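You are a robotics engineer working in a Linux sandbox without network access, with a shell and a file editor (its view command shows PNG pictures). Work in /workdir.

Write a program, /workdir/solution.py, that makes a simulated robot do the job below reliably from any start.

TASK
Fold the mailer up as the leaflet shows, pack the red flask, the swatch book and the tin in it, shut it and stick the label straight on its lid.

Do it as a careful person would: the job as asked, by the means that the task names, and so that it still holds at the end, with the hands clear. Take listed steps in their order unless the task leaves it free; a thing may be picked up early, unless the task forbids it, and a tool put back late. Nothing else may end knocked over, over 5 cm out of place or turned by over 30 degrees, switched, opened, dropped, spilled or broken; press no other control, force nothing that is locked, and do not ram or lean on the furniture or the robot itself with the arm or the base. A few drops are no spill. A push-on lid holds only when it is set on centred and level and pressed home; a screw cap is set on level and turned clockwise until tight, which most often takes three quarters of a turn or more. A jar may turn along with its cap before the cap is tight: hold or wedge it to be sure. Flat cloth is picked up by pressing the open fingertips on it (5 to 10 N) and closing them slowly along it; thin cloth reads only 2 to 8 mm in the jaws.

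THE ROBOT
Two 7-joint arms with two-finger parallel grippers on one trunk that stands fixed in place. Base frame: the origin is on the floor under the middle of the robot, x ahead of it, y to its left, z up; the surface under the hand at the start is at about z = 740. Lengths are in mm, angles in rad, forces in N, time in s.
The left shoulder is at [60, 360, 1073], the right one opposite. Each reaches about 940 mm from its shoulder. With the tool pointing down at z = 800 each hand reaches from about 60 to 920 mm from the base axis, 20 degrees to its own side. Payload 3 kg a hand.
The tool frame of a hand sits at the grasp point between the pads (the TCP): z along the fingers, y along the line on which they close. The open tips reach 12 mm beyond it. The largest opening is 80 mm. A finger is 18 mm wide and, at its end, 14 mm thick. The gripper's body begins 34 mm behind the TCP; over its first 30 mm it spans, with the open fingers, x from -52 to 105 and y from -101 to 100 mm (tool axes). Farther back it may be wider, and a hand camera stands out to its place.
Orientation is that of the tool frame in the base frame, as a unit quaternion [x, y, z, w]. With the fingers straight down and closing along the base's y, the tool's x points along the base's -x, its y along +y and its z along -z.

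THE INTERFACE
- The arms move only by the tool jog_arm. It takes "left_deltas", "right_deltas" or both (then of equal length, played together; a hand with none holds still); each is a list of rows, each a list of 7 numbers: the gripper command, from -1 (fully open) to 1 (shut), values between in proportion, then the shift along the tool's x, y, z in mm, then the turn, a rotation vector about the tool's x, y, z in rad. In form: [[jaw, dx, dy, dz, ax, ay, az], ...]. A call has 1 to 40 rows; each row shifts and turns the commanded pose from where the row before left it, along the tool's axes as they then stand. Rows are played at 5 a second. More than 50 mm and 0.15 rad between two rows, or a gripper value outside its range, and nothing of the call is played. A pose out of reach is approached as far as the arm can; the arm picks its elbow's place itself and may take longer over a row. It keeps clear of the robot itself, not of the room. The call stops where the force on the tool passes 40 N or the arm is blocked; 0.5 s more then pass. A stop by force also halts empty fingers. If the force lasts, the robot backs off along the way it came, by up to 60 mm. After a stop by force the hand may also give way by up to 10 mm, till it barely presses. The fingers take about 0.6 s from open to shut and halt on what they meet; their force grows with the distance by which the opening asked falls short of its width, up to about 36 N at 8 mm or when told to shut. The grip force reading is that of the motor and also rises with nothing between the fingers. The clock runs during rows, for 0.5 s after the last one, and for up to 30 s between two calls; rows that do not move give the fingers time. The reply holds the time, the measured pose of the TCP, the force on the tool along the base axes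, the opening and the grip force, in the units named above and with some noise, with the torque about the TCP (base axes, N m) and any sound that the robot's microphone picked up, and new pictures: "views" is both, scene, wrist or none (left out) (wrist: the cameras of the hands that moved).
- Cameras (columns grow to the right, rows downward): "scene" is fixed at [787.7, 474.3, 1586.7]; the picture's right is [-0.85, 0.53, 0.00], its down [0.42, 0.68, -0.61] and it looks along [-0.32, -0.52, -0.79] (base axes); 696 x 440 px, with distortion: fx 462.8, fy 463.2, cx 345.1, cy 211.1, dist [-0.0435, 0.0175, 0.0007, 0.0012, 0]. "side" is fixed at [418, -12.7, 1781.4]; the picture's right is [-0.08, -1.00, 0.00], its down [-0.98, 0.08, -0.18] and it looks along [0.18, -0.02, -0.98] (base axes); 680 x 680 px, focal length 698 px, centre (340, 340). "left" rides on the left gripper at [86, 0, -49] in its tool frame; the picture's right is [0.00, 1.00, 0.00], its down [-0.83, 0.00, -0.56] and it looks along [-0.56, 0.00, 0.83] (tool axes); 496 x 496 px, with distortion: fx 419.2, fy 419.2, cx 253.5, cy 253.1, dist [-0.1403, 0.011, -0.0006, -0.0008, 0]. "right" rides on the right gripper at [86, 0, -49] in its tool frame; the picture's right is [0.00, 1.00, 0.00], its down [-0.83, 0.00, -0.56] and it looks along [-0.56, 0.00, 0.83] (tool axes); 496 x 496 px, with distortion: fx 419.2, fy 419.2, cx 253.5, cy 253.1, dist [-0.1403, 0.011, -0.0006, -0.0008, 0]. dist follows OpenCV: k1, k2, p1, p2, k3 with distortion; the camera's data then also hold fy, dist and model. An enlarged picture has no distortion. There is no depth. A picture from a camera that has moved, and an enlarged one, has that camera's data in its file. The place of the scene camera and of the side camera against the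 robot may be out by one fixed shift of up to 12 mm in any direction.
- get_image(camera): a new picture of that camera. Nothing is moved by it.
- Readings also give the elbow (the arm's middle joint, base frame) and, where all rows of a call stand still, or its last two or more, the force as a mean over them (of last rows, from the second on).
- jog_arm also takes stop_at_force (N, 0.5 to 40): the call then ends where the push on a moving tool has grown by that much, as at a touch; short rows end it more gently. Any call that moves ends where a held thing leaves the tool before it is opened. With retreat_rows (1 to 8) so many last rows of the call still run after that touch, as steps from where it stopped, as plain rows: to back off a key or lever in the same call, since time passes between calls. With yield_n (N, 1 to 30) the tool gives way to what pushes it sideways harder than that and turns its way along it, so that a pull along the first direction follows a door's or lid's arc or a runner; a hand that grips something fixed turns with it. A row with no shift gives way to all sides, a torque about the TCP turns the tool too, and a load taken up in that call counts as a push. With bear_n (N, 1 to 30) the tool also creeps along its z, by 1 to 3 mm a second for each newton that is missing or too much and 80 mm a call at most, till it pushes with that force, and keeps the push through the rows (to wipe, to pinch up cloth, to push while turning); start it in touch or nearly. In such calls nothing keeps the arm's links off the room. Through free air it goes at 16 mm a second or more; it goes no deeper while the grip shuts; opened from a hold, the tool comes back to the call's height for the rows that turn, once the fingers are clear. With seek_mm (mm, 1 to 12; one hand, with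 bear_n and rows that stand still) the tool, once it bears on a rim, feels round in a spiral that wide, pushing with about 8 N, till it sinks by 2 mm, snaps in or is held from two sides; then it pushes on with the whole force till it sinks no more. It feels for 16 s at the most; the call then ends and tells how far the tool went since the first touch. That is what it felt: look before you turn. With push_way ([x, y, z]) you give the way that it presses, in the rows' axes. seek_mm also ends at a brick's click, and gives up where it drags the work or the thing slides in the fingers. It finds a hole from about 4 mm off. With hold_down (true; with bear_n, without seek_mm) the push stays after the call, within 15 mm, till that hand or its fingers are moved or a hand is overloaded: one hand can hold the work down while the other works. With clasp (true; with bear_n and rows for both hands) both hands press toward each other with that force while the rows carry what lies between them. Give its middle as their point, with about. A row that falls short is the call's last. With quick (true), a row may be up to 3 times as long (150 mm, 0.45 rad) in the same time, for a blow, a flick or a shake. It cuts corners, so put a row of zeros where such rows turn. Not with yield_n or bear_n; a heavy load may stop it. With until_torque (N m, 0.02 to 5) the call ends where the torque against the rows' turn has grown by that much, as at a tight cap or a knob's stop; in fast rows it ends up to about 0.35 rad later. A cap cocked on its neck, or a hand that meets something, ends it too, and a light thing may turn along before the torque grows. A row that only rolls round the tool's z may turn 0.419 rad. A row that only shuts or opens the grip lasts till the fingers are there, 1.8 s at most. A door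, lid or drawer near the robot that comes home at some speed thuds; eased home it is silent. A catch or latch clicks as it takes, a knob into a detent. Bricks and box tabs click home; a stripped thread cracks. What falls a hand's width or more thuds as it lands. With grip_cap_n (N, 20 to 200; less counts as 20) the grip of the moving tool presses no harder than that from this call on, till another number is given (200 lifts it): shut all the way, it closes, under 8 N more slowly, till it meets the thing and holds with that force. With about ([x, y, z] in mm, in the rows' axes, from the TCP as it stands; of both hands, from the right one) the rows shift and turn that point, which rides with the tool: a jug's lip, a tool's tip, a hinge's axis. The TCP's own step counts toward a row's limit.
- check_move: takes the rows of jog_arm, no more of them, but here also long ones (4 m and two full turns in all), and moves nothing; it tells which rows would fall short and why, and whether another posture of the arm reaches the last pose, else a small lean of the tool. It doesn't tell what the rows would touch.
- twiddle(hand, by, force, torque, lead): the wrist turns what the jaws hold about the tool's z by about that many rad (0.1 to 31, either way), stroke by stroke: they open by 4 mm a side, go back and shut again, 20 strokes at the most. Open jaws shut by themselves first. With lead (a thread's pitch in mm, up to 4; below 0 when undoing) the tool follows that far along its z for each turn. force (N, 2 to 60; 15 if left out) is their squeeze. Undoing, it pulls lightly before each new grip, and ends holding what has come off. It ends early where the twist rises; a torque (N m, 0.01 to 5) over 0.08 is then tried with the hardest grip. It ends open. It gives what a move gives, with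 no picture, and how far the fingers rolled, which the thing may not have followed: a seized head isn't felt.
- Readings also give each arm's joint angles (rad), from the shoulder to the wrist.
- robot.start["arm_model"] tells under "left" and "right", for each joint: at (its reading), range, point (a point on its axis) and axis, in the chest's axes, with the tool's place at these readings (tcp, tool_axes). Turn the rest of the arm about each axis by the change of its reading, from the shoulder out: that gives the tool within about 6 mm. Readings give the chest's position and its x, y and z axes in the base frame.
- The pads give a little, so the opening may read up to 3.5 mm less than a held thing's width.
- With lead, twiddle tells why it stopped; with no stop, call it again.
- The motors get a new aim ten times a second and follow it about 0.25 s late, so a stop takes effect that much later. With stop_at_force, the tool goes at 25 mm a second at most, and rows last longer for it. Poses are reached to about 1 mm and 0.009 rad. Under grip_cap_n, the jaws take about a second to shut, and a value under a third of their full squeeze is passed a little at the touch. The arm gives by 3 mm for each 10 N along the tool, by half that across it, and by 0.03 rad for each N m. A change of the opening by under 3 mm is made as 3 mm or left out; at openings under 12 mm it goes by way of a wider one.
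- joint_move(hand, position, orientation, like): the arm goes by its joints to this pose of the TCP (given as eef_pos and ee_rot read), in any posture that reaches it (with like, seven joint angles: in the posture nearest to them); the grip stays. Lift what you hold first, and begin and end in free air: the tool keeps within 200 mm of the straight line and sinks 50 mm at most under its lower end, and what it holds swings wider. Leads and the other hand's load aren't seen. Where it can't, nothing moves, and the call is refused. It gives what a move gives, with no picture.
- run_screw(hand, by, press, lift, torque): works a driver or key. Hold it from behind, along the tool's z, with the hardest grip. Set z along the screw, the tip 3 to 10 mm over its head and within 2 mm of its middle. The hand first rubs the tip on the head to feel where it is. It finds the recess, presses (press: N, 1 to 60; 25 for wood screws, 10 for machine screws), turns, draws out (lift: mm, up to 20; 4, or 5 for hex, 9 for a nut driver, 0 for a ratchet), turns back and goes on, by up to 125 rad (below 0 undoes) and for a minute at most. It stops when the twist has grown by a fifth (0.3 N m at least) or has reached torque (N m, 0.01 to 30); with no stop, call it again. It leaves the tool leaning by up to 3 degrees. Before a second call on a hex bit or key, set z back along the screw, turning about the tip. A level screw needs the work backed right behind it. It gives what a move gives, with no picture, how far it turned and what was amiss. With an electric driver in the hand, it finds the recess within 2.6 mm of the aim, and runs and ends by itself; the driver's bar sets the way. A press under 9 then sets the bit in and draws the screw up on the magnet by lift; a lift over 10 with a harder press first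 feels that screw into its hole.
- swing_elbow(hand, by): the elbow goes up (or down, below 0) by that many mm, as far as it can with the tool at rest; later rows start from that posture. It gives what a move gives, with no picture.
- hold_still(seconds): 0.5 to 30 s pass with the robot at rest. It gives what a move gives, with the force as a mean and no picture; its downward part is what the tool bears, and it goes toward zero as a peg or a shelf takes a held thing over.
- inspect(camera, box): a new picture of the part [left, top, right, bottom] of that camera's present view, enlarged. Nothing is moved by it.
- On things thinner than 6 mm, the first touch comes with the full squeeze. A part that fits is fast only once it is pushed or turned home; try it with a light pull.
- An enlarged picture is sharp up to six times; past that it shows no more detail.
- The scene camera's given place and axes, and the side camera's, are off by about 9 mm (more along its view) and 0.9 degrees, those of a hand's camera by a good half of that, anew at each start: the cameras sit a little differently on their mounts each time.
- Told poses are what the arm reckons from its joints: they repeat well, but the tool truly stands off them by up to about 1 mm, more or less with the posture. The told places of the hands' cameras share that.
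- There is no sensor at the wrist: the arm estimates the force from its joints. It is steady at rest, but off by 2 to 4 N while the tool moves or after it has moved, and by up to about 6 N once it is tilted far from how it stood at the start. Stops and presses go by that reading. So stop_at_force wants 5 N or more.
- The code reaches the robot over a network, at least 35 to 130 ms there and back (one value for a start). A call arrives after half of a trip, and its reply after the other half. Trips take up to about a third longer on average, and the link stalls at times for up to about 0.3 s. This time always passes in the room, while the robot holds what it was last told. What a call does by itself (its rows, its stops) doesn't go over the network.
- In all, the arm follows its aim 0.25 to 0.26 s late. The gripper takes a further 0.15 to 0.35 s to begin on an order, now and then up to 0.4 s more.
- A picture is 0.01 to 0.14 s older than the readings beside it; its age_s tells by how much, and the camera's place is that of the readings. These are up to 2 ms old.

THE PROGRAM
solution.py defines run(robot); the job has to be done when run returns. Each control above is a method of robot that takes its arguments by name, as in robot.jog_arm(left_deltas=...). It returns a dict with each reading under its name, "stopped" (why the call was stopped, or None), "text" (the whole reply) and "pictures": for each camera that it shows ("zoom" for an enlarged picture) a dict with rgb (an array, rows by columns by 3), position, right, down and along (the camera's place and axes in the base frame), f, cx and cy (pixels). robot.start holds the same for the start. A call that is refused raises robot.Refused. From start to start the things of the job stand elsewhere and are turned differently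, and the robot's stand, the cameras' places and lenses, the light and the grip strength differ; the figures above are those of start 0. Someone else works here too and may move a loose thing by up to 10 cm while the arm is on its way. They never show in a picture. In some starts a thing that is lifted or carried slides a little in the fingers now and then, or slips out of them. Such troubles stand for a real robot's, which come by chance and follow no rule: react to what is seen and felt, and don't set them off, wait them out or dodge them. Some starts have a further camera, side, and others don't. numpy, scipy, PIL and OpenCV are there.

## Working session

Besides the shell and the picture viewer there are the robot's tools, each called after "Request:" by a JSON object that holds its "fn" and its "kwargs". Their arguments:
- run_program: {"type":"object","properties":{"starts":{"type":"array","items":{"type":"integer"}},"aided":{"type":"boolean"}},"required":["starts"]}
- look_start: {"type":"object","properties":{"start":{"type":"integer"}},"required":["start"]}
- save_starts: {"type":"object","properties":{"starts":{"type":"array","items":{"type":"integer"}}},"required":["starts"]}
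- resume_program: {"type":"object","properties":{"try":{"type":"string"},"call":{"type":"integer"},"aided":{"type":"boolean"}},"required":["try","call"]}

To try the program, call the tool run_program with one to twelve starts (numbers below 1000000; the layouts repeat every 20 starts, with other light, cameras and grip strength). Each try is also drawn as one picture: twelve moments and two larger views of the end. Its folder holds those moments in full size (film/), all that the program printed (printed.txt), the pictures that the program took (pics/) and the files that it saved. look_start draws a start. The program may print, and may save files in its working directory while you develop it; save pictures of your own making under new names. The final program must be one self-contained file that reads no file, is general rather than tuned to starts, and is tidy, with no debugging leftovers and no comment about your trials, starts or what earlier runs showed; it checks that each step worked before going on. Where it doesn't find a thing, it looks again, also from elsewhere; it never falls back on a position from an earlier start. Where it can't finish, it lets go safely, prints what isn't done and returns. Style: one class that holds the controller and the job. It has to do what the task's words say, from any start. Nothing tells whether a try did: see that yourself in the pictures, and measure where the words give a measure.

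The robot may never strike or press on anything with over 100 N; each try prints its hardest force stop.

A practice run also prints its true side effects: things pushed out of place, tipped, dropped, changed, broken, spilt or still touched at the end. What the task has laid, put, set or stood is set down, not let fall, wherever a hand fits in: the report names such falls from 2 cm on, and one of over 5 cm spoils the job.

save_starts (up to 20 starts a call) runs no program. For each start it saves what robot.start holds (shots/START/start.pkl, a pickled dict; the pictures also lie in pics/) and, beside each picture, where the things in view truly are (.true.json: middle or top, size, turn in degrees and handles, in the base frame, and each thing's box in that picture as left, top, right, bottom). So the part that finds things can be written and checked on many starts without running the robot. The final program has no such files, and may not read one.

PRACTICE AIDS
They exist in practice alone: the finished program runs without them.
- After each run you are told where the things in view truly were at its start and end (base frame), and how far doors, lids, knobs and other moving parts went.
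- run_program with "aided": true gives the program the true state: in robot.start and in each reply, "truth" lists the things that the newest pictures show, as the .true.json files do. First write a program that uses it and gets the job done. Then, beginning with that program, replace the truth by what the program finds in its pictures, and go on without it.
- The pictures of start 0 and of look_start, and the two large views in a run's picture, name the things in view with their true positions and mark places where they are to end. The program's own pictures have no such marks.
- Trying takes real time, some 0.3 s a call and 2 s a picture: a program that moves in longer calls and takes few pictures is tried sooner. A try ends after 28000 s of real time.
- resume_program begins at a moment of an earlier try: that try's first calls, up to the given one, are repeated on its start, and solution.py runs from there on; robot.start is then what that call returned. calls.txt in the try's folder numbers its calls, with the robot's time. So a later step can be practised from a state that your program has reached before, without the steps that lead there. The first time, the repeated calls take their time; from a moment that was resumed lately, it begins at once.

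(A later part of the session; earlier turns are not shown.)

```bash
cd /workdir; cat src/85_close.py dev/dbg.py; cat tmp/c.py tmp/k3.py; ls runs | tail -5
```

```text
    # ------------------------------------------------------------------ wings, tuck and lid

    def hold_tuck(self, hand):
        self.approach(hand, tuck_grip(SIDE[hand], above=55), 70)
        self.work(hand, tuck_grip(SIDE[hand]), mm=20)
        if not 1.5 < self.grip(hand, 0) < 5:
            raise RuntimeError("the tuck isn't in the fingers")

    def bend_wing(self, hand):
        """Sweeps a wing round and pinches it against the lid."""
        side = SIDE[hand]
        self.travel(hand, on_table(*self.place) @ wing_push(side, 0, gap=15, radius=110, tilt=45, height=110)[0], 40)
        self.work(hand, [wing_push(side, 0, gap=15, radius=70), wing_push(side, 0, gap=15)])
        self.work(hand, [wing_push(side, a) for a in np.linspace(0, 130, 21)], mm=10, wait=1)
        self.work(hand, [wing_push(side, *key) for key in np.linspace((130, 40), (161, 14.4), 8)], wait=3)
        self.dwell(8)

    def release_wing(self, hand):
        side = SIDE[hand]
        self.work(hand, [wing_push(side, 161, 28)] + [wing_push(side, a) for a in np.linspace(140, 80, 7)]
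                  + [wing_push(side, 80, gap=50), wing_push(side, 0, gap=15, radius=140, tilt=45, height=150)])
        self.angles[hand + " wing"] = 92

    def fold_right_wing(self):
        scan = {"right wing": range(0, 121, 15)}
        self.look(*HANDS, scan=scan)
        if self.angles["right wing"] < 75:
            self.park("right")
            self.hold_tuck("left")
            self.bend_wing("right")
            self.release_wing("right")
            self.grip("left", 50)
            self.work("left", tuck_grip(-1, above=55))
            self.look("left", "right", scan=scan)
        if self.angles["right wing"] < 75:
            raise RuntimeError("the right wing isn't folded")

    def fold_left_wing_and_tuck(self):
        """The left hand folds its wing and, pinching it, holds the lid for the right to fold the tuck."""
        scan = {"left wing": range(0, 121, 15), "tuck": range(0, 100, 10)}
        if self.troubled:
            self.look(*HANDS, scan=scan)
        self.park("left")
        self.hold_tuck("right")
        self.bend_wing("left")
        self.work("right", [tuck_grip(1, a) for a in np.linspace(0, 72, 16)], wait=10)
        self.work("right", [tuck_grip(1, a) for a in np.linspace(72, 34, 6)], wait=1)
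        self.grip("right", 60)
        self.work("right", [tuck_grip(1, 34, 50), raised(tuck_push(34, 12)[0], 45), tuck_push(34, 12)])
        self.work("right", [tuck_push(a) for a in np.linspace(34, 122, 16)], mm=10, wait=2)
        self.dwell(8)
        self.work("right", [tuck_push(a) for a in np.linspace(122, 60, 7)] + [raised(tuck_push(60, 10)[0], 50)])
        self.angles["tuck"] = 70
        self.release_wing("left")
        self.look("left", "right", scan=scan)
        if self.angles["left wing"] < 75 or self.angles["tuck"] < 55:
            raise RuntimeError("the left wing or the tuck isn't folded")

    def shut(self):
        """The left hand holds the box down; the right steers the tuck in and presses the lid home."""
        def rest(x, z):
            return level(-1, (-x, 0, z), 82)

        scan = {"lid": range(-20, 101, 10)}
        self.look(*HANDS, scan=scan)
        self.park("right")
        self.approach("left", rest(130, 90), 60)
        self.work("left", rest(91, 68))
        self.work("left", rest(91, 52), mm=1.5, wait=2)
        lid = self.angles["lid"]
        self.travel("right", on_table(*self.place) @ raised(lid_push(lid, 99, 80, 12)[0], 70), 80)
        self.work("right", lid_push(lid, 99, 80, 12))
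        self.work("right", [lid_push(a, np.interp(a, (0, 48), (99, 95)), 80) for a in np.linspace(lid, 48, 16)]
                  + [lid_push(48, 95, 56)], mm=12, wait=3)
        keys = [(50, 66), (56, 88), (60, 104), (63, 108), (71, 105)]
        for pair, count in zip(zip(keys, keys[1:]), (5, 5, 3, 5)):
            self.work("right", [lid_straddle(*key, 56) for key in ramp(pair, [count])], mm=5, wait=1)
        keys = ramp([(71, 52), (78, 62), (86, 62), (91.5, 62)], (5, 4, 5))
        self.work("right", [lid_push(*key, 56) for key in keys], mm=5, wait=2)
        self.dwell(5)
        self.move("right", raised(self.aim["right"], 60), mm=20)
        self.work("left", [rest(91, 70), rest(150, 100)], mm=15)
        self.angles.update(lid=90, tuck=90)
        self.look("left", "right", scan=scan)
        if self.angles["lid"] < 84:
            raise RuntimeError("the lid isn't shut")

    # ------------------------------------------------------------------ the label

    def label_frame(self):
        return on_table(*self.things["label"]) @ pose((0, -38, 75))

    def peel_label(self):
        """Takes the label by the end that overhangs the feeder; returns the side and slant of the grip."""
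        self.park("left")
        for view in self.outlooks("right", (*self.things["label"][:2], TABLE + 75), 10, 280, (0, 50, -50)):
            likeness, place = self.spot("label", view, self.things["label"], (110, 110))
            if likeness > LIKE - 0.05:
                self.things["label"] = place
                break
        else:
            self.locate(["label"])
            raise RuntimeError("the label isn't where it was")
        frame, options = self.label_frame(), []
        for side, slant in ((1, 50), (1, 35), (1, 65), (-1, 50), (-1, 65)):
            path = [frame @ label_grip(side, slant, y, z, 40, 30)[0] for y, z in ((-30, 90), (-25, -3), (4, 13))]
            fixed = self.overlaps(hand_discs(path[1], 30))["fixed"]
            if self.rehearse(("right", path)) > 20 and self.in_reach(("right", path)):
                options.append((max(fixed + 10, 0) + 0.1 * len(options), side, slant))
        if not options:
            raise RuntimeError("the label is out of reach")
        _, side, slant = min(options)

        def at(y, z, opening):
            return label_grip(side, slant, y, z, 40, opening)

        self.travel("right", frame @ at(-30, 90, 30)[0], 30)
        self.move("right", at(-25, -3, 30), frame=frame, mm=25)
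        self.move("right", at(0, -3, 30), frame=frame, mm=8, wait=1)
        self.move("right", [at(0.5, 4, 30), at(2, 9, 30), at(4, 13, 30)], frame=frame, mm=2, wait=1)
        self.move("right", [at(4, 13, w) for w in np.linspace(30, 0, 11)], frame=frame, wait=5)
        self.move("right", [at(9, 28, 0), at(20, 45, 0), at(25, 90, 0)], frame=frame, mm=3, wait=1)
        return side, slant

    def stick_label(self):
        """Lays the label on the lid, where the left hand holds it as the right lets go, and presses it."""
        def at(y, z, pitch, opening=0):
            tool, opening = label_grip(side, slant, y, z - 2, pitch, opening)
            return pose((22, -42, 58.3)) @ tool, opening

        def finger(x, y, z):
            return level(-1, (x, y, z), 60)

        side, slant = self.peel_label()
        self.travel("right", on_table(*self.place) @ at(21, 110, 40)[0])
        self.work("right", at(21, 62, 40), mm=20)
        keys = ((21, 52, 40), (16, 45, 42), (12, 38, 46), (10.5, 31, 52), (11, 25, 58), (12.5, 22, 60))
        self.work("right", [at(*key) for key in keys], mm=2, wait=3)
        self.travel("left", on_table(*self.place) @ finger(-80, 14, 130), 0)
        self.work("left", [finger(-10, 14, 75), finger(14, 14, 63)], mm=20)
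        self.work("left", finger(14, 14, 55), mm=1.5, wait=3)
        self.work("right", [at(12.5, 22, 60, w) for w in np.linspace(0, 16, 5)], wait=3)
        self.work("right", [at(0, 20, 60, 16), at(-12, 20, 60, 16)], mm=2, wait=3)
        self.work("right", [at(-40, 40, 60, 16), at(-80, 120, 40, 16)], mm=12)
        self.park("right")
        for y in (-22, 0, 24):
            self.move("left", raised(self.aim["left"], 14), mm=3)
            self.work("left", finger(22, y, 66), mm=8)
            self.work("left", finger(22, y, 55), mm=1.5, wait=3)
        self.move("left", raised(self.aim["left"], 25), mm=3)
        self.park("left")
import sys,os,time,pickle,traceback; sys.path.insert(0,'/workdir/dev')
from core import *
np.set_printoptions(precision=1,suppress=True,linewidth=220)
LOG=open('log.txt','a')
def log(*a): print(*a,file=LOG,flush=True)
SHORT={'mailer front wall':'front','mailer back wall':'back','mailer lid':'lid','mailer tuck flap':'tuck'}
for h in HANDS:
    for a,b in(('lid wing','wing'),('front ear','front ear'),('back ear','back ear'),('outer wall','wall'),('wall top','top'),('inner wall','lining')): SHORT[f'mailer {h} {a}']=f'{h} {b}'
ab=lambda n:''.join(w[:2] if w in('wing','wall') else w[0] for w in n.split()) if ' ' in n else n[:2]
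class Dbg(MailerJob):
    n=0; checks=0; tries=2; verbose=False; first=0; last=99
    def __init__(s,robot):
        super().__init__(robot); s.truth=robot.start.get('truth',[]); s.known={t['name']:t for t in s.truth}; s.kept=[]; s.trace=open('trace.txt','a')
    def call(s,control,**k):
        r=super().call(control,**k); s.n+=1
        for l in r.get('text','').split('\n'):
            if any(w in l for w in('heard','out of reach')): log(f'  ~[{s.n}]',l[:220])
        if r.get('stopped'): log(f'  !![{s.n}]',r['stopped'][:200])
        if r.get('truth'): s.truth=r['truth']; s.known.update({t['name']:t for t in s.truth})
        f=[x for x in traceback.extract_stack() if x.filename.endswith('core.py') and x.name not in('call','move','move_both','work','grip','dwell','snap','travel','attempt','run')]
        J={h:s.joints(h) for h in HANDS}
        print(s.line(f'{f[-1].name}:{f[-1].lineno}' if f else '',HANDS),'gap',round(s.arm_gap(J)),file=s.trace,flush=True)
        with open('calls.pkl','ab') as o: pickle.dump(dict(n=s.n,control=control,args=k,fn=f[-1].name if f else '',joints=J,tools={h:s.measured(h) for h in HANDS},place=s.place.copy(),angles=dict(s.angles),mount=s.mount,tint=s.tint,opening={h:s.state[h+'_opening'] for h in HANDS},true=s.true_angles(),known={n:t for n,t in s.known.items() if n in LOOKS or n=='mailer'},pictures=r.get('pictures')),o)
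        return r
    def in_reach(s,*legs):
        s.checks+=1; r=super().in_reach(*legs)
        if not r: log('  not in reach',[(h,len(p)) for h,p in legs],traceback.extract_stack()[-2].name)
        return r
    def true_angles(s): return {SHORT[t['name']]:t['now'] for t in s.known.values() if t['name'] in SHORT and 'now' in t}
    def line(s,tag,hands):
        L=s.state; F=on_table(*s.place); m=s.known.get('mailer')
        e=np.r_[(vec(*m['centre'][:2])-s.place[:2])@F[:2,:2],wrap(m['yaw']-s.place[2])] if m else ''
        return ' '.join(map(str,(f"[{s.n}] t={L['t']:.0f} {tag}",*[f"{h[0]}:{(np.linalg.inv(F)@s.measured(h))[:3,3].round().astype(int)} F{(np.array(L[h+'_contact_force'])@F[:3,:3]).round().astype(int)} o{L[h+'_opening']:.0f}" for h in hands if s.measured(h)[2,3]<990],'|',' '.join(f'{ab(k)}={v:.0f}' for k,v in s.true_angles().items() if abs(v)>=2),'err',e)))
    def rep(s,tag,hands=HANDS): log(s.line(tag,hands))
    def fit(s,views,slack,reaches=(12,8,5,3,3),calibrate=False):
        q=super().fit(views,slack,reaches,calibrate); s.q=q; s.views=views
        return q
    def save(s,name,views):
        ims=[]
        for v in views:
            im=np.clip(v['rgb']*170,0,255).astype('uint8'); im[v['hidden']>0]//=2
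            for q,e in zip(*s.match_edges(v,s.camera(v),s.place,s.angles,3)[2:]): cv2.circle(im,tuple(q.round().astype(int).tolist()),1,(0,255,0) if abs(e)<1.5 else (255,0,0),-1)
            ims.append(im[::-1,::-1,::-1])
        cv2.imwrite(f'v{s.n:03d}_{name}.jpg',np.hstack(ims))
    def look(s,*hands,scan=None):
        s.q=-1
        try: super().look(*hands,scan=scan)
        finally:
            T=s.true_angles(); s.rep(f"look q={s.q:.2f} "+' '.join(f'{ab(k)}{s.angles[k]-v:+.0f}' for k,v in T.items() if abs(s.angles[k]-v)>=4),[]); s.save('look',s.views)
    def spot(s,name,view,around,half,lift=0):
        l,p=super().spot(name,view,around,half,lift); t=s.known.get(name)
        if half[0]<200 or l<.7 and (view['hand']=='right')==(name=='label'): log(f'  spot[{s.n}]',name,round(float(l),2),p,t and (p-vec(*t['centre'][:2],t['yaw']))[:2])
        return l,p
    def report(s,trouble):
        s.rep('TROUBLE '+str(trouble)[:80])
        try: cv2.imwrite(f'v{s.n:03d}_trouble.jpg',s.call('get_image',camera='scene')['pictures']['scene']['rgb'][:,:,::-1])
        except Exception as e: log(e)
    def front_postures(s):
        r=super().front_postures(); log('  front',r[:3],r[3][:,0],r[3][:,2]); return r
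    def bring(s,goal,zone,holds):
        log('  bring',s.place,'->',goal); h=super().bring(goal,zone,holds); s.rep('brought by '+h); return h
    def find_edge(s,*a):
        g=super().find_edge(*a); log('  edge',g[1:3,3]); return g
    def plan_back(s):
        t=time.time(); r=super().plan_back(); log('  back',r,round(time.time()-t)); return r
    def put_aside(s,name,spots):
        a=s.things[name]; super().put_aside(name,spots); log('  aside',name,a,s.things[name])
    def steps(s):
        def wrap_(i,n,f):
            def g():
                pickle.dump((s.n+s.checks,{k:getattr(s,k) for k in KEEP}),open(f'state{i}.pkl','wb')); log(f'== {i} {n} (call {s.n}+{s.checks}, t={s.state["t"]:.0f}, {time.strftime("%H:%M")})'); f()
            return g
        return [(n,wrap_(i,n,f)) for i,(n,f) in enumerate(super().steps())][s.first:s.last+1]
KEEP=('mount','place','angles','tint','things','edge','room','jaws','last_hand')
def go(robot,first=0,last=99,state=None,cls=None):
    b=(cls or Dbg)(robot); b.first,b.last=first,last
    if state:
        b.n,d=pickle.load(open(state,'rb')); b.__dict__.update(d)
    try: b.run()
    except Exception: log(traceback.format_exc())
    b.rep('END'); log({n:(t['centre'],t['yaw'],t['tilt']) for n,t in b.known.items() if n in LOOKS})
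import sys; sys.path.insert(0,'/workdir/dev')
from core import *
import pickle
np.set_printoptions(precision=2,suppress=True,linewidth=200)
def calls(run,st):
    o={}
    with open(f'/workdir/runs/{run}_start{st}/calls.pkl','rb') as f:
        while True:
            try: c=pickle.load(f); o[c['n']]=c
            except EOFError: return o
def job(st,cls=MailerJob):
    class R: start=pickle.load(open(f'/workdir/shots/{st%20}/start.pkl','rb'))
    return cls(R)
def pairs(j,J,F,lim=45):
    (a,ra),(b,rb)=(j.balls(h,J[h]) for h in HANDS)
    D=np.linalg.norm(a[:,None]-b,axis=2)-ra[:,None]-rb
    la,lb=j.arms['left']['balls'][:,0],j.arms['right']['balls'][:,0]
    o=[]
    for p in range(2,7):
        for q in range(2,7):
            d=D[np.ix_(la==p,lb==q)]
            if d.min()<lim:
                i,k=np.unravel_index(d.argmin(),d.shape); o.append((round(d.min()),p,q,apply(np.linalg.inv(F),a[la==p][i]).round().astype(int).tolist(),apply(np.linalg.inv(F),b[lb==q][k]).round().astype(int).tolist()))
    return sorted(o)
from k2 import *
C=calls('087',13); print('stretch',C[33]['joints']['right'],C[44]['joints']['right'])
j=job(18); q0=np.array([0.0,-0.27,-0.32,2.47,-0.1,0.94,-0.25])
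def family(h='left'):
    P=[j.parked(h)]; q=fol(j,h,P*3,q0,0,0); out={}
    for sg in(1,-1):
        p=q.copy(); prev=None
        for k in range(0,60):
            out[sg*k]=p.copy(); N=np.linalg.svd(jac(j,h,p)[1])[2][-1]
            N*=np.sign(N[2])*sg if prev is None else np.sign(N@prev); prev=N
            p=fol(j,h,P,p+.05*N,0,0)
    return out
FAM=family()
if __name__=='__main__':
  for k in range(-50,51,5):
    q=FAM[k]; F=j.links('left',q); print(k,q,apply(F[3],j.arms['left']['points'][3]).round(),np.abs(jac(j,'right',q)[0]-j.parked('right')).max().round(1))
  for st,ns in((18,(168,169,251,252)),(5,(52,53,169)),(1,(154,155,215)),(0,(200,))):
    C=calls('087',st); j=job(st)
    for n in ns: print(st,n,C[n]['fn'],C[n]['joints']['left'],C[n]['joints']['right'],pairs(j,C[n]['joints'],on_table(*C[n]['place']),70)[:2])
087_start1
087_start13
087_start18
087_start5
087_start7
```

```bash
cd /workdir; grep -n "roll_in\|latch\|roll_over" runs/087_start18/trace.txt | head -32 | cut -c1-230; grep "==" runs/087_start18/log.txt; echo; grep -o "^\[[0-9]*\] t=[0-9]*\|ba=[0-9]*" runs/087_start18/trace.txt | paste -sd' ' | sed 's/ \[/\n[/g' | grep ba= | awk '{if($3!=p)printf "%s %s %s; ",$1,$2,$3; p=$3}'
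```

```text
251:[251] t=632 roll_over:1433 l:[ 49 -57 149] F[ 1 -1  0] o3 | li=-15 ba=76 lfe=80 lbe=81 rbe=81 fr=87 rwa=56 rfe=85 err [48.7  1.2 -0.1] gap 269
252:[252] t=636 roll_over:1434 l:[-54 -57  36] F[ 5 -3 15] o3 | li=-15 ba=75 lfe=80 lbe=81 rbe=81 fr=88 rwa=56 rfe=79 err [ 1.7 -0.7 -0.1] gap 579
257:[257] t=650 roll_in:1440 l:[-55 -58  35] F[ 2 -2 13] o3 r:[243   0 141] F[-1 -2 -1] o0 | li=-15 ba=75 lfe=80 lbe=81 rbe=81 fr=88 rwa=56 rfe=79 err [-0.3 -0.8  0.3] gap 203
258:[258] t=651 roll_in:1441 l:[-55 -58  35] F[ 2 -3 14] o3 r:[229   1  28] F[-1  1  1] o0 | li=-15 ba=75 lfe=80 lbe=81 rbe=81 fr=88 rwa=24 rfe=79 err [-0.3 -0.8  0.3] gap 191
259:[259] t=655 roll_in:1443 l:[-56 -57  35] F[ 2 -2 13] o3 r:[145   1  97] F[ 2 -1  2] o0 | li=-15 ba=75 lfe=79 lbe=81 rbe=81 fr=88 rwa=63 rt=8 rfe=86 rl=7 err [-0.3 -0.8  0.3] gap 133
260:[260] t=659 roll_in:1445 l:[-56 -57  35] F[ 1 -1 13] o3 r:[116   1  88] F[1 0 6] o56 | li=-15 ba=75 lfe=79 lbe=81 rbe=91 fr=88 rwa=90 rt=19 rfe=90 rl=13 err [-1.3  0.2  0.3] gap 106
261:[261] t=661 roll_in:1446 l:[-56 -57  35] F[ 2 -1 12] o3 r:[98  1 71] F[ 2 -2  1] o55 | li=-15 ba=75 lfe=79 lbe=81 rbe=96 fr=88 rwa=90 rt=54 rfe=90 rl=12 err [-1.3  0.2  0.3] gap 83
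262:[262] t=663 roll_in:1449 l:[-56 -57  35] F[ 1 -1 12] o3 r:[82  2 66] F[2 0 3] o56 | li=-15 ba=75 lfe=79 lbe=81 rbe=101 fr=88 rwa=90 rt=68 rfe=90 rl=14 err [-1.3  0.2  0.3] gap 67
263:[263] t=665 roll_in:1449 l:[-56 -57  35] F[ 1 -1 13] o3 r:[80  2 55] F[0 2 6] o48 | li=-15 ba=76 lfe=79 lbe=81 rbe=96 fr=88 rwa=89 rt=62 rfe=89 rl=44 err [-1.3  0.2  0.3] gap 57
264:[264] t=666 roll_in:1449 l:[-56 -57  35] F[ 2 -1 12] o3 r:[77  1 49] F[1 0 4] o43 | li=-15 ba=76 lfe=79 lbe=81 rbe=95 fr=88 rwa=90 rt=56 rfe=90 rl=69 err [-1.3  0.2  0.3] gap 33
265:[265] t=668 roll_in:1449 l:[-56 -57  35] F[ 2 -1 12] o3 r:[79  1 43] F[ 0 -2  6] o33 | li=-15 ba=77 lfe=79 lbe=81 rbe=89 fr=88 rwa=88 rt=51 rfe=89 rl=94 err [-1.3  0.2  0.3] gap 18
266:[266] t=670 roll_in:1449 l:[-56 -57  35] F[ 2 -1 12] o3 r:[81  1 39] F[-1 -3  7] o29 | li=-15 ba=77 lfe=79 lbe=81 rbe=89 fr=88 rwa=89 rt=47 rfe=89 rl=106 err [-1.3  0.2  0.3] gap 17
267:[267] t=671 roll_in:1449 l:[-56 -57  35] F[ 2 -1 12] o3 r:[83  1 38] F[-6 -1  6] o24 | li=-15 ba=78 lfe=79 lbe=81 rbe=89 fr=88 rwa=89 rt=46 rfe=89 rl=111 err [-1.3  0.2  0.3] gap 21
268:[268] t=672 roll_in:1449 l:[-55 -57  35] F[ 2 -1 12] o3 r:[85  1 36] F[-4 -2  8] o20 | li=-15 ba=79 lfe=79 lbe=81 rbe=89 fr=88 rwa=90 rt=48 rfe=90 rl=114 err [-0.3  0.2  0.3] gap 28
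269:[269] t=674 roll_in:1449 l:[-55 -57  35] F[ 3 -1 12] o3 r:[88  0 34] F[-3 -1  3] o13 | li=-15 ba=80 lfe=79 lbe=81 rbe=90 fr=88 rwa=90 rt=50 rfe=90 rl=121 err [-0.3  0.2  0.3] gap 35
270:[270] t=675 roll_in:1449 l:[-55 -57  35] F[ 3 -1 12] o3 r:[90  0 33] F[-6 -1  1] o11 | li=-15 ba=80 lfe=79 lbe=81 rbe=90 fr=88 rwa=90 rt=53 rfe=90 rl=123 err [-0.3 -0.8  0.3] gap 37
271:[271] t=677 latch:1457 l:[-55 -57  35] F[ 4  0 13] o3 r:[90  0 32] F[ 2 -4 10] o9 | li=-15 ba=81 lfe=79 lbe=81 rbe=90 fr=88 rwa=90 rt=58 rfe=90 rl=121 err [-0.3  0.2  0.3] gap 32
272:[272] t=679 latch:1460 l:[-55 -57  35] F[ 4  1 12] o3 r:[90  1 27] F[ 3 -3 15] o9 | li=-15 ba=82 lfe=79 lbe=81 rbe=90 fr=88 rwa=90 rt=60 rfe=90 rl=120 err [-0.3  0.2  0.3] gap 33
273:[273] t=681 latch:1460 l:[-55 -57  35] F[ 3  1 12] o3 r:[90  1 26] F[ 6 -6 25] o9 | li=-15 ba=82 lfe=79 lbe=81 rbe=90 fr=88 rwa=90 rt=63 rfe=90 rl=117 err [-0.3  0.2  0.3] gap 33
274:[274] t=682 latch:1460 l:[-55 -57  35] F[ 3  1 12] o3 r:[90  2 26] F[ 7 -7 29] o10 | li=-15 ba=82 lfe=79 lbe=81 rbe=90 fr=87 rwa=90 rt=67 rfe=90 rl=113 err [-0.3  0.2  0.3] gap 32
275:[275] t=683 latch:1460 l:[-55 -57  35] F[ 3  1 12] o3 r:[90  2 26] F[ 7 -7 36] o10 | li=-15 ba=83 lfe=79 lbe=81 rbe=90 fr=87 rwa=90 rt=72 rfe=90 rl=107 err [-0.3  0.2  0.3] gap 33
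276:[276] t=684 latch:1460 l:[-56 -57  35] F[ 0 -1  3] o3 r:[89  2 25] F[ 6 -2  7] o9 | li=-15 ba=83 lfe=79 lbe=81 rbe=90 fr=87 rwa=90 rt=75 rfe=90 rl=105 err [-0.3  0.2  0.3] gap 33
== 0 finding the things (call 0+0, t=0, 19:51)
== 1 the front wall (call 15+4, t=35, 19:52)
== 2 the back wall (call 53+9, t=131, 19:53)
== 2 the back wall (call 106+15, t=260, 19:55)
== 3 the left ears (call 149+20, t=360, 19:57)
== 3 the left ears (call 180+23, t=441, 19:58)
== 4 the right side (call 212+32, t=521, 20:00)
== 4 the right side (call 283+39, t=702, 20:04)

[42] t=99 ba=5; [134] t=307 ba=11; [136] t=316 ba=81; [137] t=319 ba=36; [139] t=324 ba=80; [140] t=328 ba=142; [141] t=341 ba=144; [142] t=344 ba=82; [156] t=380 ba=79; [157] t=385 ba=77; [159] t=389 ba=76; [163] t=398 ba=75; [175] t=433 ba=81; [191] t=471 ba=78; [192] t=474 ba=77; [194] t=477 ba=76; [196] t=484 ba=75; [201] t=506 ba=74; [246] t=619 ba=77; [248] t=622 ba=76; [252] t=636 ba=75; [263] t=665 ba=76; [265] t=668 ba=77; [267] t=671 ba=78; [268] t=672 ba=79; [269] t=674 ba=80; [271] t=677 ba=81; [272] t=679 ba=82; [275] t=683 ba=83; [304] t=761 ba=80; [311] t=777 ba=71; 
```

```bash
cd /workdir; grep -n "def " dev/job.py
```

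```text
4:def chain(ang,s,L=(55,109.5,48),p=(56.5,1.5)):
11:def interp(K,n):
15:    def front(b):
30:    def back(b,peak=155,dwell=12):
32:        def edge(ang,pre,sag):
34:        def corner(y,h,lean=20):
36:        def polar(r,a,u=18): return corner(56.5+r*C(a)-u*S(20),1.5+r*S(a)-u*C(20))
37:        def P3(a): return corner(56.5+45*C(a)+1.5*S(a),1.5+45*S(a)-1.5*C(a),np.interp(a,[90,160],[28,24]))
55:    def tuckpose(b,bw,l,tf=0,s=24,x=0):
57:    def relid(b,peak=25):
66:    def grip_front(b,sg,lean=12):
72:    def sync(b,h): b.cmd[h]=b.pose(h)
73:    def letgo(b,h,sg):
76:    def fin(b,sg,c,w=80,fwd=0,out=0):
80:    def earpose(b,sg,t,a,gap=0,r=None,z=29,wall=90):
87:    def ear(b,sg,t,wall,peak=140,dwell=8):
94:    def grip(b,sg,lean=18,x=55,z=36,tilt=2.5):
99:    def roll(b,sg,deg=62):
104:    def side(b,sg,y=0):
107:        def edge(al,pre,t):
110:        def face(al,t1,t2,r,w,t,k=7):
113:        def G(x,z,w,t):
123:    def latch(b,sg,y=0):
131:    def flat(b,sg,c,tilt=82,at=(-9.3,0,2)):
135:    def square(b,sg):
140:    def LF(b,a=77): return b.B((0,57.3,56.5),rot([1,0,0],a-90))
141:    def tuckgrip(b,sg,th=0,up=0,x=5,lean=8):
143:    def hold_tuck(b,sg):
146:    def wingpose(b,sg,th,w=40,gap=0,r=36,t=75,s=68):
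150:    def wing(b,sg,peak=157):
157:    def wingoff(b,sg,peak=157):
161:    def untuck(b,sg,th=0):
164:    def bend_tuck(b,sg,peak=72):
168:    def pick(b,name,over,off):
176:    def pack(b):
191:    def crease_tuck(b,peak=122):
192:        def F(th,r=37,gap=0,l=-13,w=60):
198:    def shut(b):
200:        def P(y,z,w): return b.B((0,y-w/2,z+12),cam(1,0)),w
201:        def lid(l,s): 
203:        def push(l,s,w,gap=0): y,z=lid(l,s); return P(y+gap,z,w)
204:        def both(l,th,w=57):
219:    def lab(b,F,y,z,phi,psi,w):
223:def job(f):
224:    def run(robot):
```

```bash
cd /workdir; sed -n 30,54p dev/job.py; sed -n 80,130p dev/job.py; ls runs | tr '\n' ' ' | cut -c1-1500
```

```text
    def back(b,peak=155,dwell=12):
        B=b.B; F=b.F; R1=cam(1,0); RH=cam(0,-1,-24); yh=-36
        def edge(ang,pre,sag):
            p,a=chain(ang,212.5); return B((0,p[0]+1.5*S(a)+14-pre,p[1]-0.8-sag+12),R1)
        def corner(y,h,lean=20):
            R=cam(0,1,-lean); return B(A(0,y,h)-R@A(-7,0,12),R)
        def polar(r,a,u=18): return corner(56.5+r*C(a)-u*S(20),1.5+r*S(a)-u*C(20))
        def P3(a): return corner(56.5+45*C(a)+1.5*S(a),1.5+45*S(a)-1.5*C(a),np.interp(a,[90,160],[28,24]))
        b.go(right=[B((28,100,90),cam(0,1)),B((0,290,70),R1)],left=B((0,-110,110),cam(1,-1)),jr=0)
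        b.go(left=[B((0,-25,100),RH),B((0,-15,50),RH),B((0,-15,30),RH)])
        b.go(left=B((0,yh,23),RH),right=B((0,290,18),R1),mm=10)
        b.go(left=B((0,yh,9.5),RH),right=[B((0,288,12.7),R1)],mm=2,wait=2); b.rep('hold')
        b.go(right=edge((0,0,0),1.2,0),mm=1.5,wait=1)
        P1=[edge(k[:3],k[3],k[4]) for k in interp([(0,0,0,1.2,0),(4,4,1.4,1.5,0),(7,8,3,2,0),(7,38,5,1.5,0),(3,16,2,1.5,0)],[6,3,8,4])]
        b.go(right=P1[:17],wait=2); b.rep(f'P1',['right'])
        b.go(right=P1[17:]+[B((0,295,55),R1)],wait=2); b.rep(f'P1 off',['right'])
        P15=[polar(222,6),polar(214,6)]+[polar(np.interp(a,[6,25,60,90,105],[210,209,206,200,198]),a) for a in (8,10,13,16,20,25,30,36,42,48,54,60,66,72,78,84,90,96,102)]
        b.go(right=[B((0,300,45),cam(0,1,-20))]+P15,wait=2); b.rep(f'P15',['right'])
        b.go(right=[polar(198,a) for a in range(96,40,-8)]+[corner(240,110),corner(240,30,28)]); b.rep(f'P15 off',['right'])
        b.go(right=[corner(y,h,28) for y,h in((190,12),(136,10),(115,27),(88,41),(68,46))],mm=15); b.rep('P2',['right'])
        b.go(right=[P3(a) for a in np.linspace(85,peak,18)],wait=2); b.rep('P3')
        b.call('hold_still',seconds=dwell); b.pic('scene','a2'); b.rep('dwell')
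        b.go(right=[P3(x) for x in range(140,79,-10)]+[corner(150,46,28),corner(220,60,28)],wait=3); b.rep('off')
        b.go(left=B((0,yh,30),RH),mm=10)
        b.go(left=[B((0,-15,32),RH),B((0,-20,70),RH),B((0,-60,120),RH)],right=corner(260,200,0)); b.rep('clear')
    def earpose(b,sg,t,a,gap=0,r=None,z=29,wall=90):
        r=r or np.interp(a,[0,40,70],[42,42,37])
        fwd=30*(t>0); out=np.interp(a,[10,70],[12,0])*(t>0)
        u=A(C(a),-t*S(a),0); n=A(S(a),t*C(a),0)
        ext=9*abs(C(a))+12*S(a)+fwd/3*max(0,C(a))
        c=A(90.5,t*(56.5+42*C(wall)),z)+r*u+(1.5+ext+gap)*n
        return b.fin(sg,c,80,fwd,out)
    def ear(b,sg,t,wall,peak=140,dwell=8):
        h='right' if sg>0 else 'left'; E=lambda a,**k:b.earpose(sg,t,a,wall=wall,**k)
        up=T((0,0,50)); r0=66 if t>0 else 42
        b.one(h,[up@E(0,gap=6,r=r0),E(0,gap=6,r=r0)],jaw=80,mm=30)
        b.one(h,[E(0,gap=6)]+[E(a) for a in np.linspace(0,peak,21)],mm=10,wait=2); b.rep(f'ear{t} peak')
        b.call('hold_still',seconds=dwell)
        b.one(h,[E(a) for a in np.linspace(peak,65,7)]+[E(65,gap=12),up@E(65,gap=12)],wait=1); b.rep(f'ear{t} off',[h])
    def grip(b,sg,lean=18,x=55,z=36,tilt=2.5):
        h='left' if sg>0 else 'right'; R=rot([1,0,0],tilt)@cam(-sg,0,-lean); y=-57.7
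        b.one(h,[b.B((-sg*95,y,130),R)],jaw=30)
        b.one(h,[b.B((-sg*x,y,z),R)],mm=15)
        b.one(h,jaw=0,wait=5); b.rep('grip')
    def roll(b,sg,deg=62):
        h='left' if sg>0 else 'right'; H=b.B((sg*93,0,1.5),np.eye(3)); p0=b.cmd[h]
        P=lambda a:T((0,0,min(2.5,a/2)))@H@T((0,0,0),rot([0,1,0],sg*a))@np.linalg.inv(H)@p0
        b.one(h,[P(a) for a in np.linspace(0,deg,16)[1:]],wait=15); b.rep('rolled over'); b.pic('scene','a0')
        b.one(h,[P(a) for a in np.linspace(deg,4,15)]+[P(2),P(1),P(0)],wait=2); b.rep('back')
    def side(b,sg,y=0):
        h='right' if sg>0 else 'left'; w=56
        CH=((55,7,53),(93.2,1.5))
        def edge(al,pre,t):
            p,a=chain((al,0,0),115,*CH); c=p+1.5*A(S(a),-C(a))+(7+3-pre)*A(C(t),-S(t))-18*A(S(t),C(t))
            return b.fin(sg,(c[0],y,c[1]),0,0,t)
        def face(al,t1,t2,r,w,t,k=7):
            p,a=chain((al,t1,t2),62+r,*CH); c=p+1.5*A(S(a),-C(a))+k*A(C(t),-S(t))
            return b.fin(sg,(c[0],y,c[1]),w,0,t),w
        def G(x,z,w,t):
            "outer pad corner at (x,z)"
            c=A(x,z)-(w+7)*A(C(t),-S(t)); return b.fin(sg,(c[0],y,c[1]),w,0,t),w
        b.one(h,[b.fin(sg,(235,y,130),0),edge(22,-14,15)],jaw=0,mm=25)
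        b.one(h,[edge(*k) for k in interp([(22,-14,15),(24,2,18),(40,3,22),(70,3,22)],[4,5,7])],wait=1); b.rep('e2',[h])
        b.one(h,[face(*k) for k in interp([(70,3,3,35,0,22),(90,8,6,35,20,22),(90,25,8,35,w,22)],[5,6])],mm=8,wait=2); b.rep('up',[h])
        b.one(h,[face(*k) for k in interp([(90,25,8,35,w,22),(90,58,8,38,w,22)],[6])],mm=8,wait=2); b.rep('t66',[h])
        for k in [(102,46,w,22),(98,36,48,20),(96,34,42,8),(96.5,31,34,-4),(97,27,28,-8),(96.5,24,22,-5),(95.5,22,16,-1),(94.5,21,11,3),(94,21,8,4)]:
            b.one(h,[G(*k)],mm=3,rad=.06,wait=1)
        b.rep('rolled',[h])
    def latch(b,sg,y=0):
        h='right' if sg>0 else 'left'; P=lambda z:b.B((sg*89.2,y,z),cam(0,-1))
        b.one(h,P(30),jaw=7.5,wait=5); b.rep('7.5',[h])
        for d in (8,4,3,3,1):
            r=b.call('jog_arm',**{h+'_deltas':[[b.jaw[h],0,0,q,0,0,0] for q in [d/5]*5+[0,0]]}); b.rep('press',[h])
            if r['stopped'] or 'click' in r['text']: break
        b.call('jog_arm',**{h+'_deltas':[[b.jaw[h],0,0,-4,0,0,0]]*3}); b.sync(h)
        b.one(h,jaw=30,wait=4); b.one(h,P(110)); b.rep('latched?',[h])
002_start5 003_start0 004_start5 005_start5 006_start5 007_start5 008_start5 009_start5 010_start5 011_start5 012_start5 013_start10 014_start10 015_start18 015_start38 015_start58 016_start18 017_start18 018_start18 019_start18 020_start18 021_start18 022_start18 023_start18 023_start38 023_start58 024_start18 025_start18 026_start18 027_start18 028_start18 029_start18 030_start18 031_start18 032_start18 033_start18 034_start18 034_start38 035_start18 036_start18 037_start18 038_start18 039_start18 040_start18 041_start18 042_start18 043_start18 044_start18 045_start18 046_start18 047_start18 048_start18 049_start18 050_start18 051_start13 052_start13 053_start13 054_start13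 055_start13 056_start18 057_start18 058_start18 059_start18 060_start18 061_start18 062_start18 063_start18 064_start18 065_start18 066_start18 067_start18 068_start18 069_start18 070_start18 071_start18 072_start18 073_start18 074_start18 075_start18 076_start18 077_start18 078_start18 079_start18 080_start18 081_start18 082_start18 083_start18 084_start0 084_start1 084_start2 084_start3 084_start4 084_start5 084_start6 084_start7 084_start8 084_start9 085_start0 085_start1 085_start10 085_start12 085_start13 085_start16 085_start19 085_start2 085_start5 085_start7 086_start18 086_start5 087_start0 087_start1 087_start13 087_start18 087_start5 087_start7 
```

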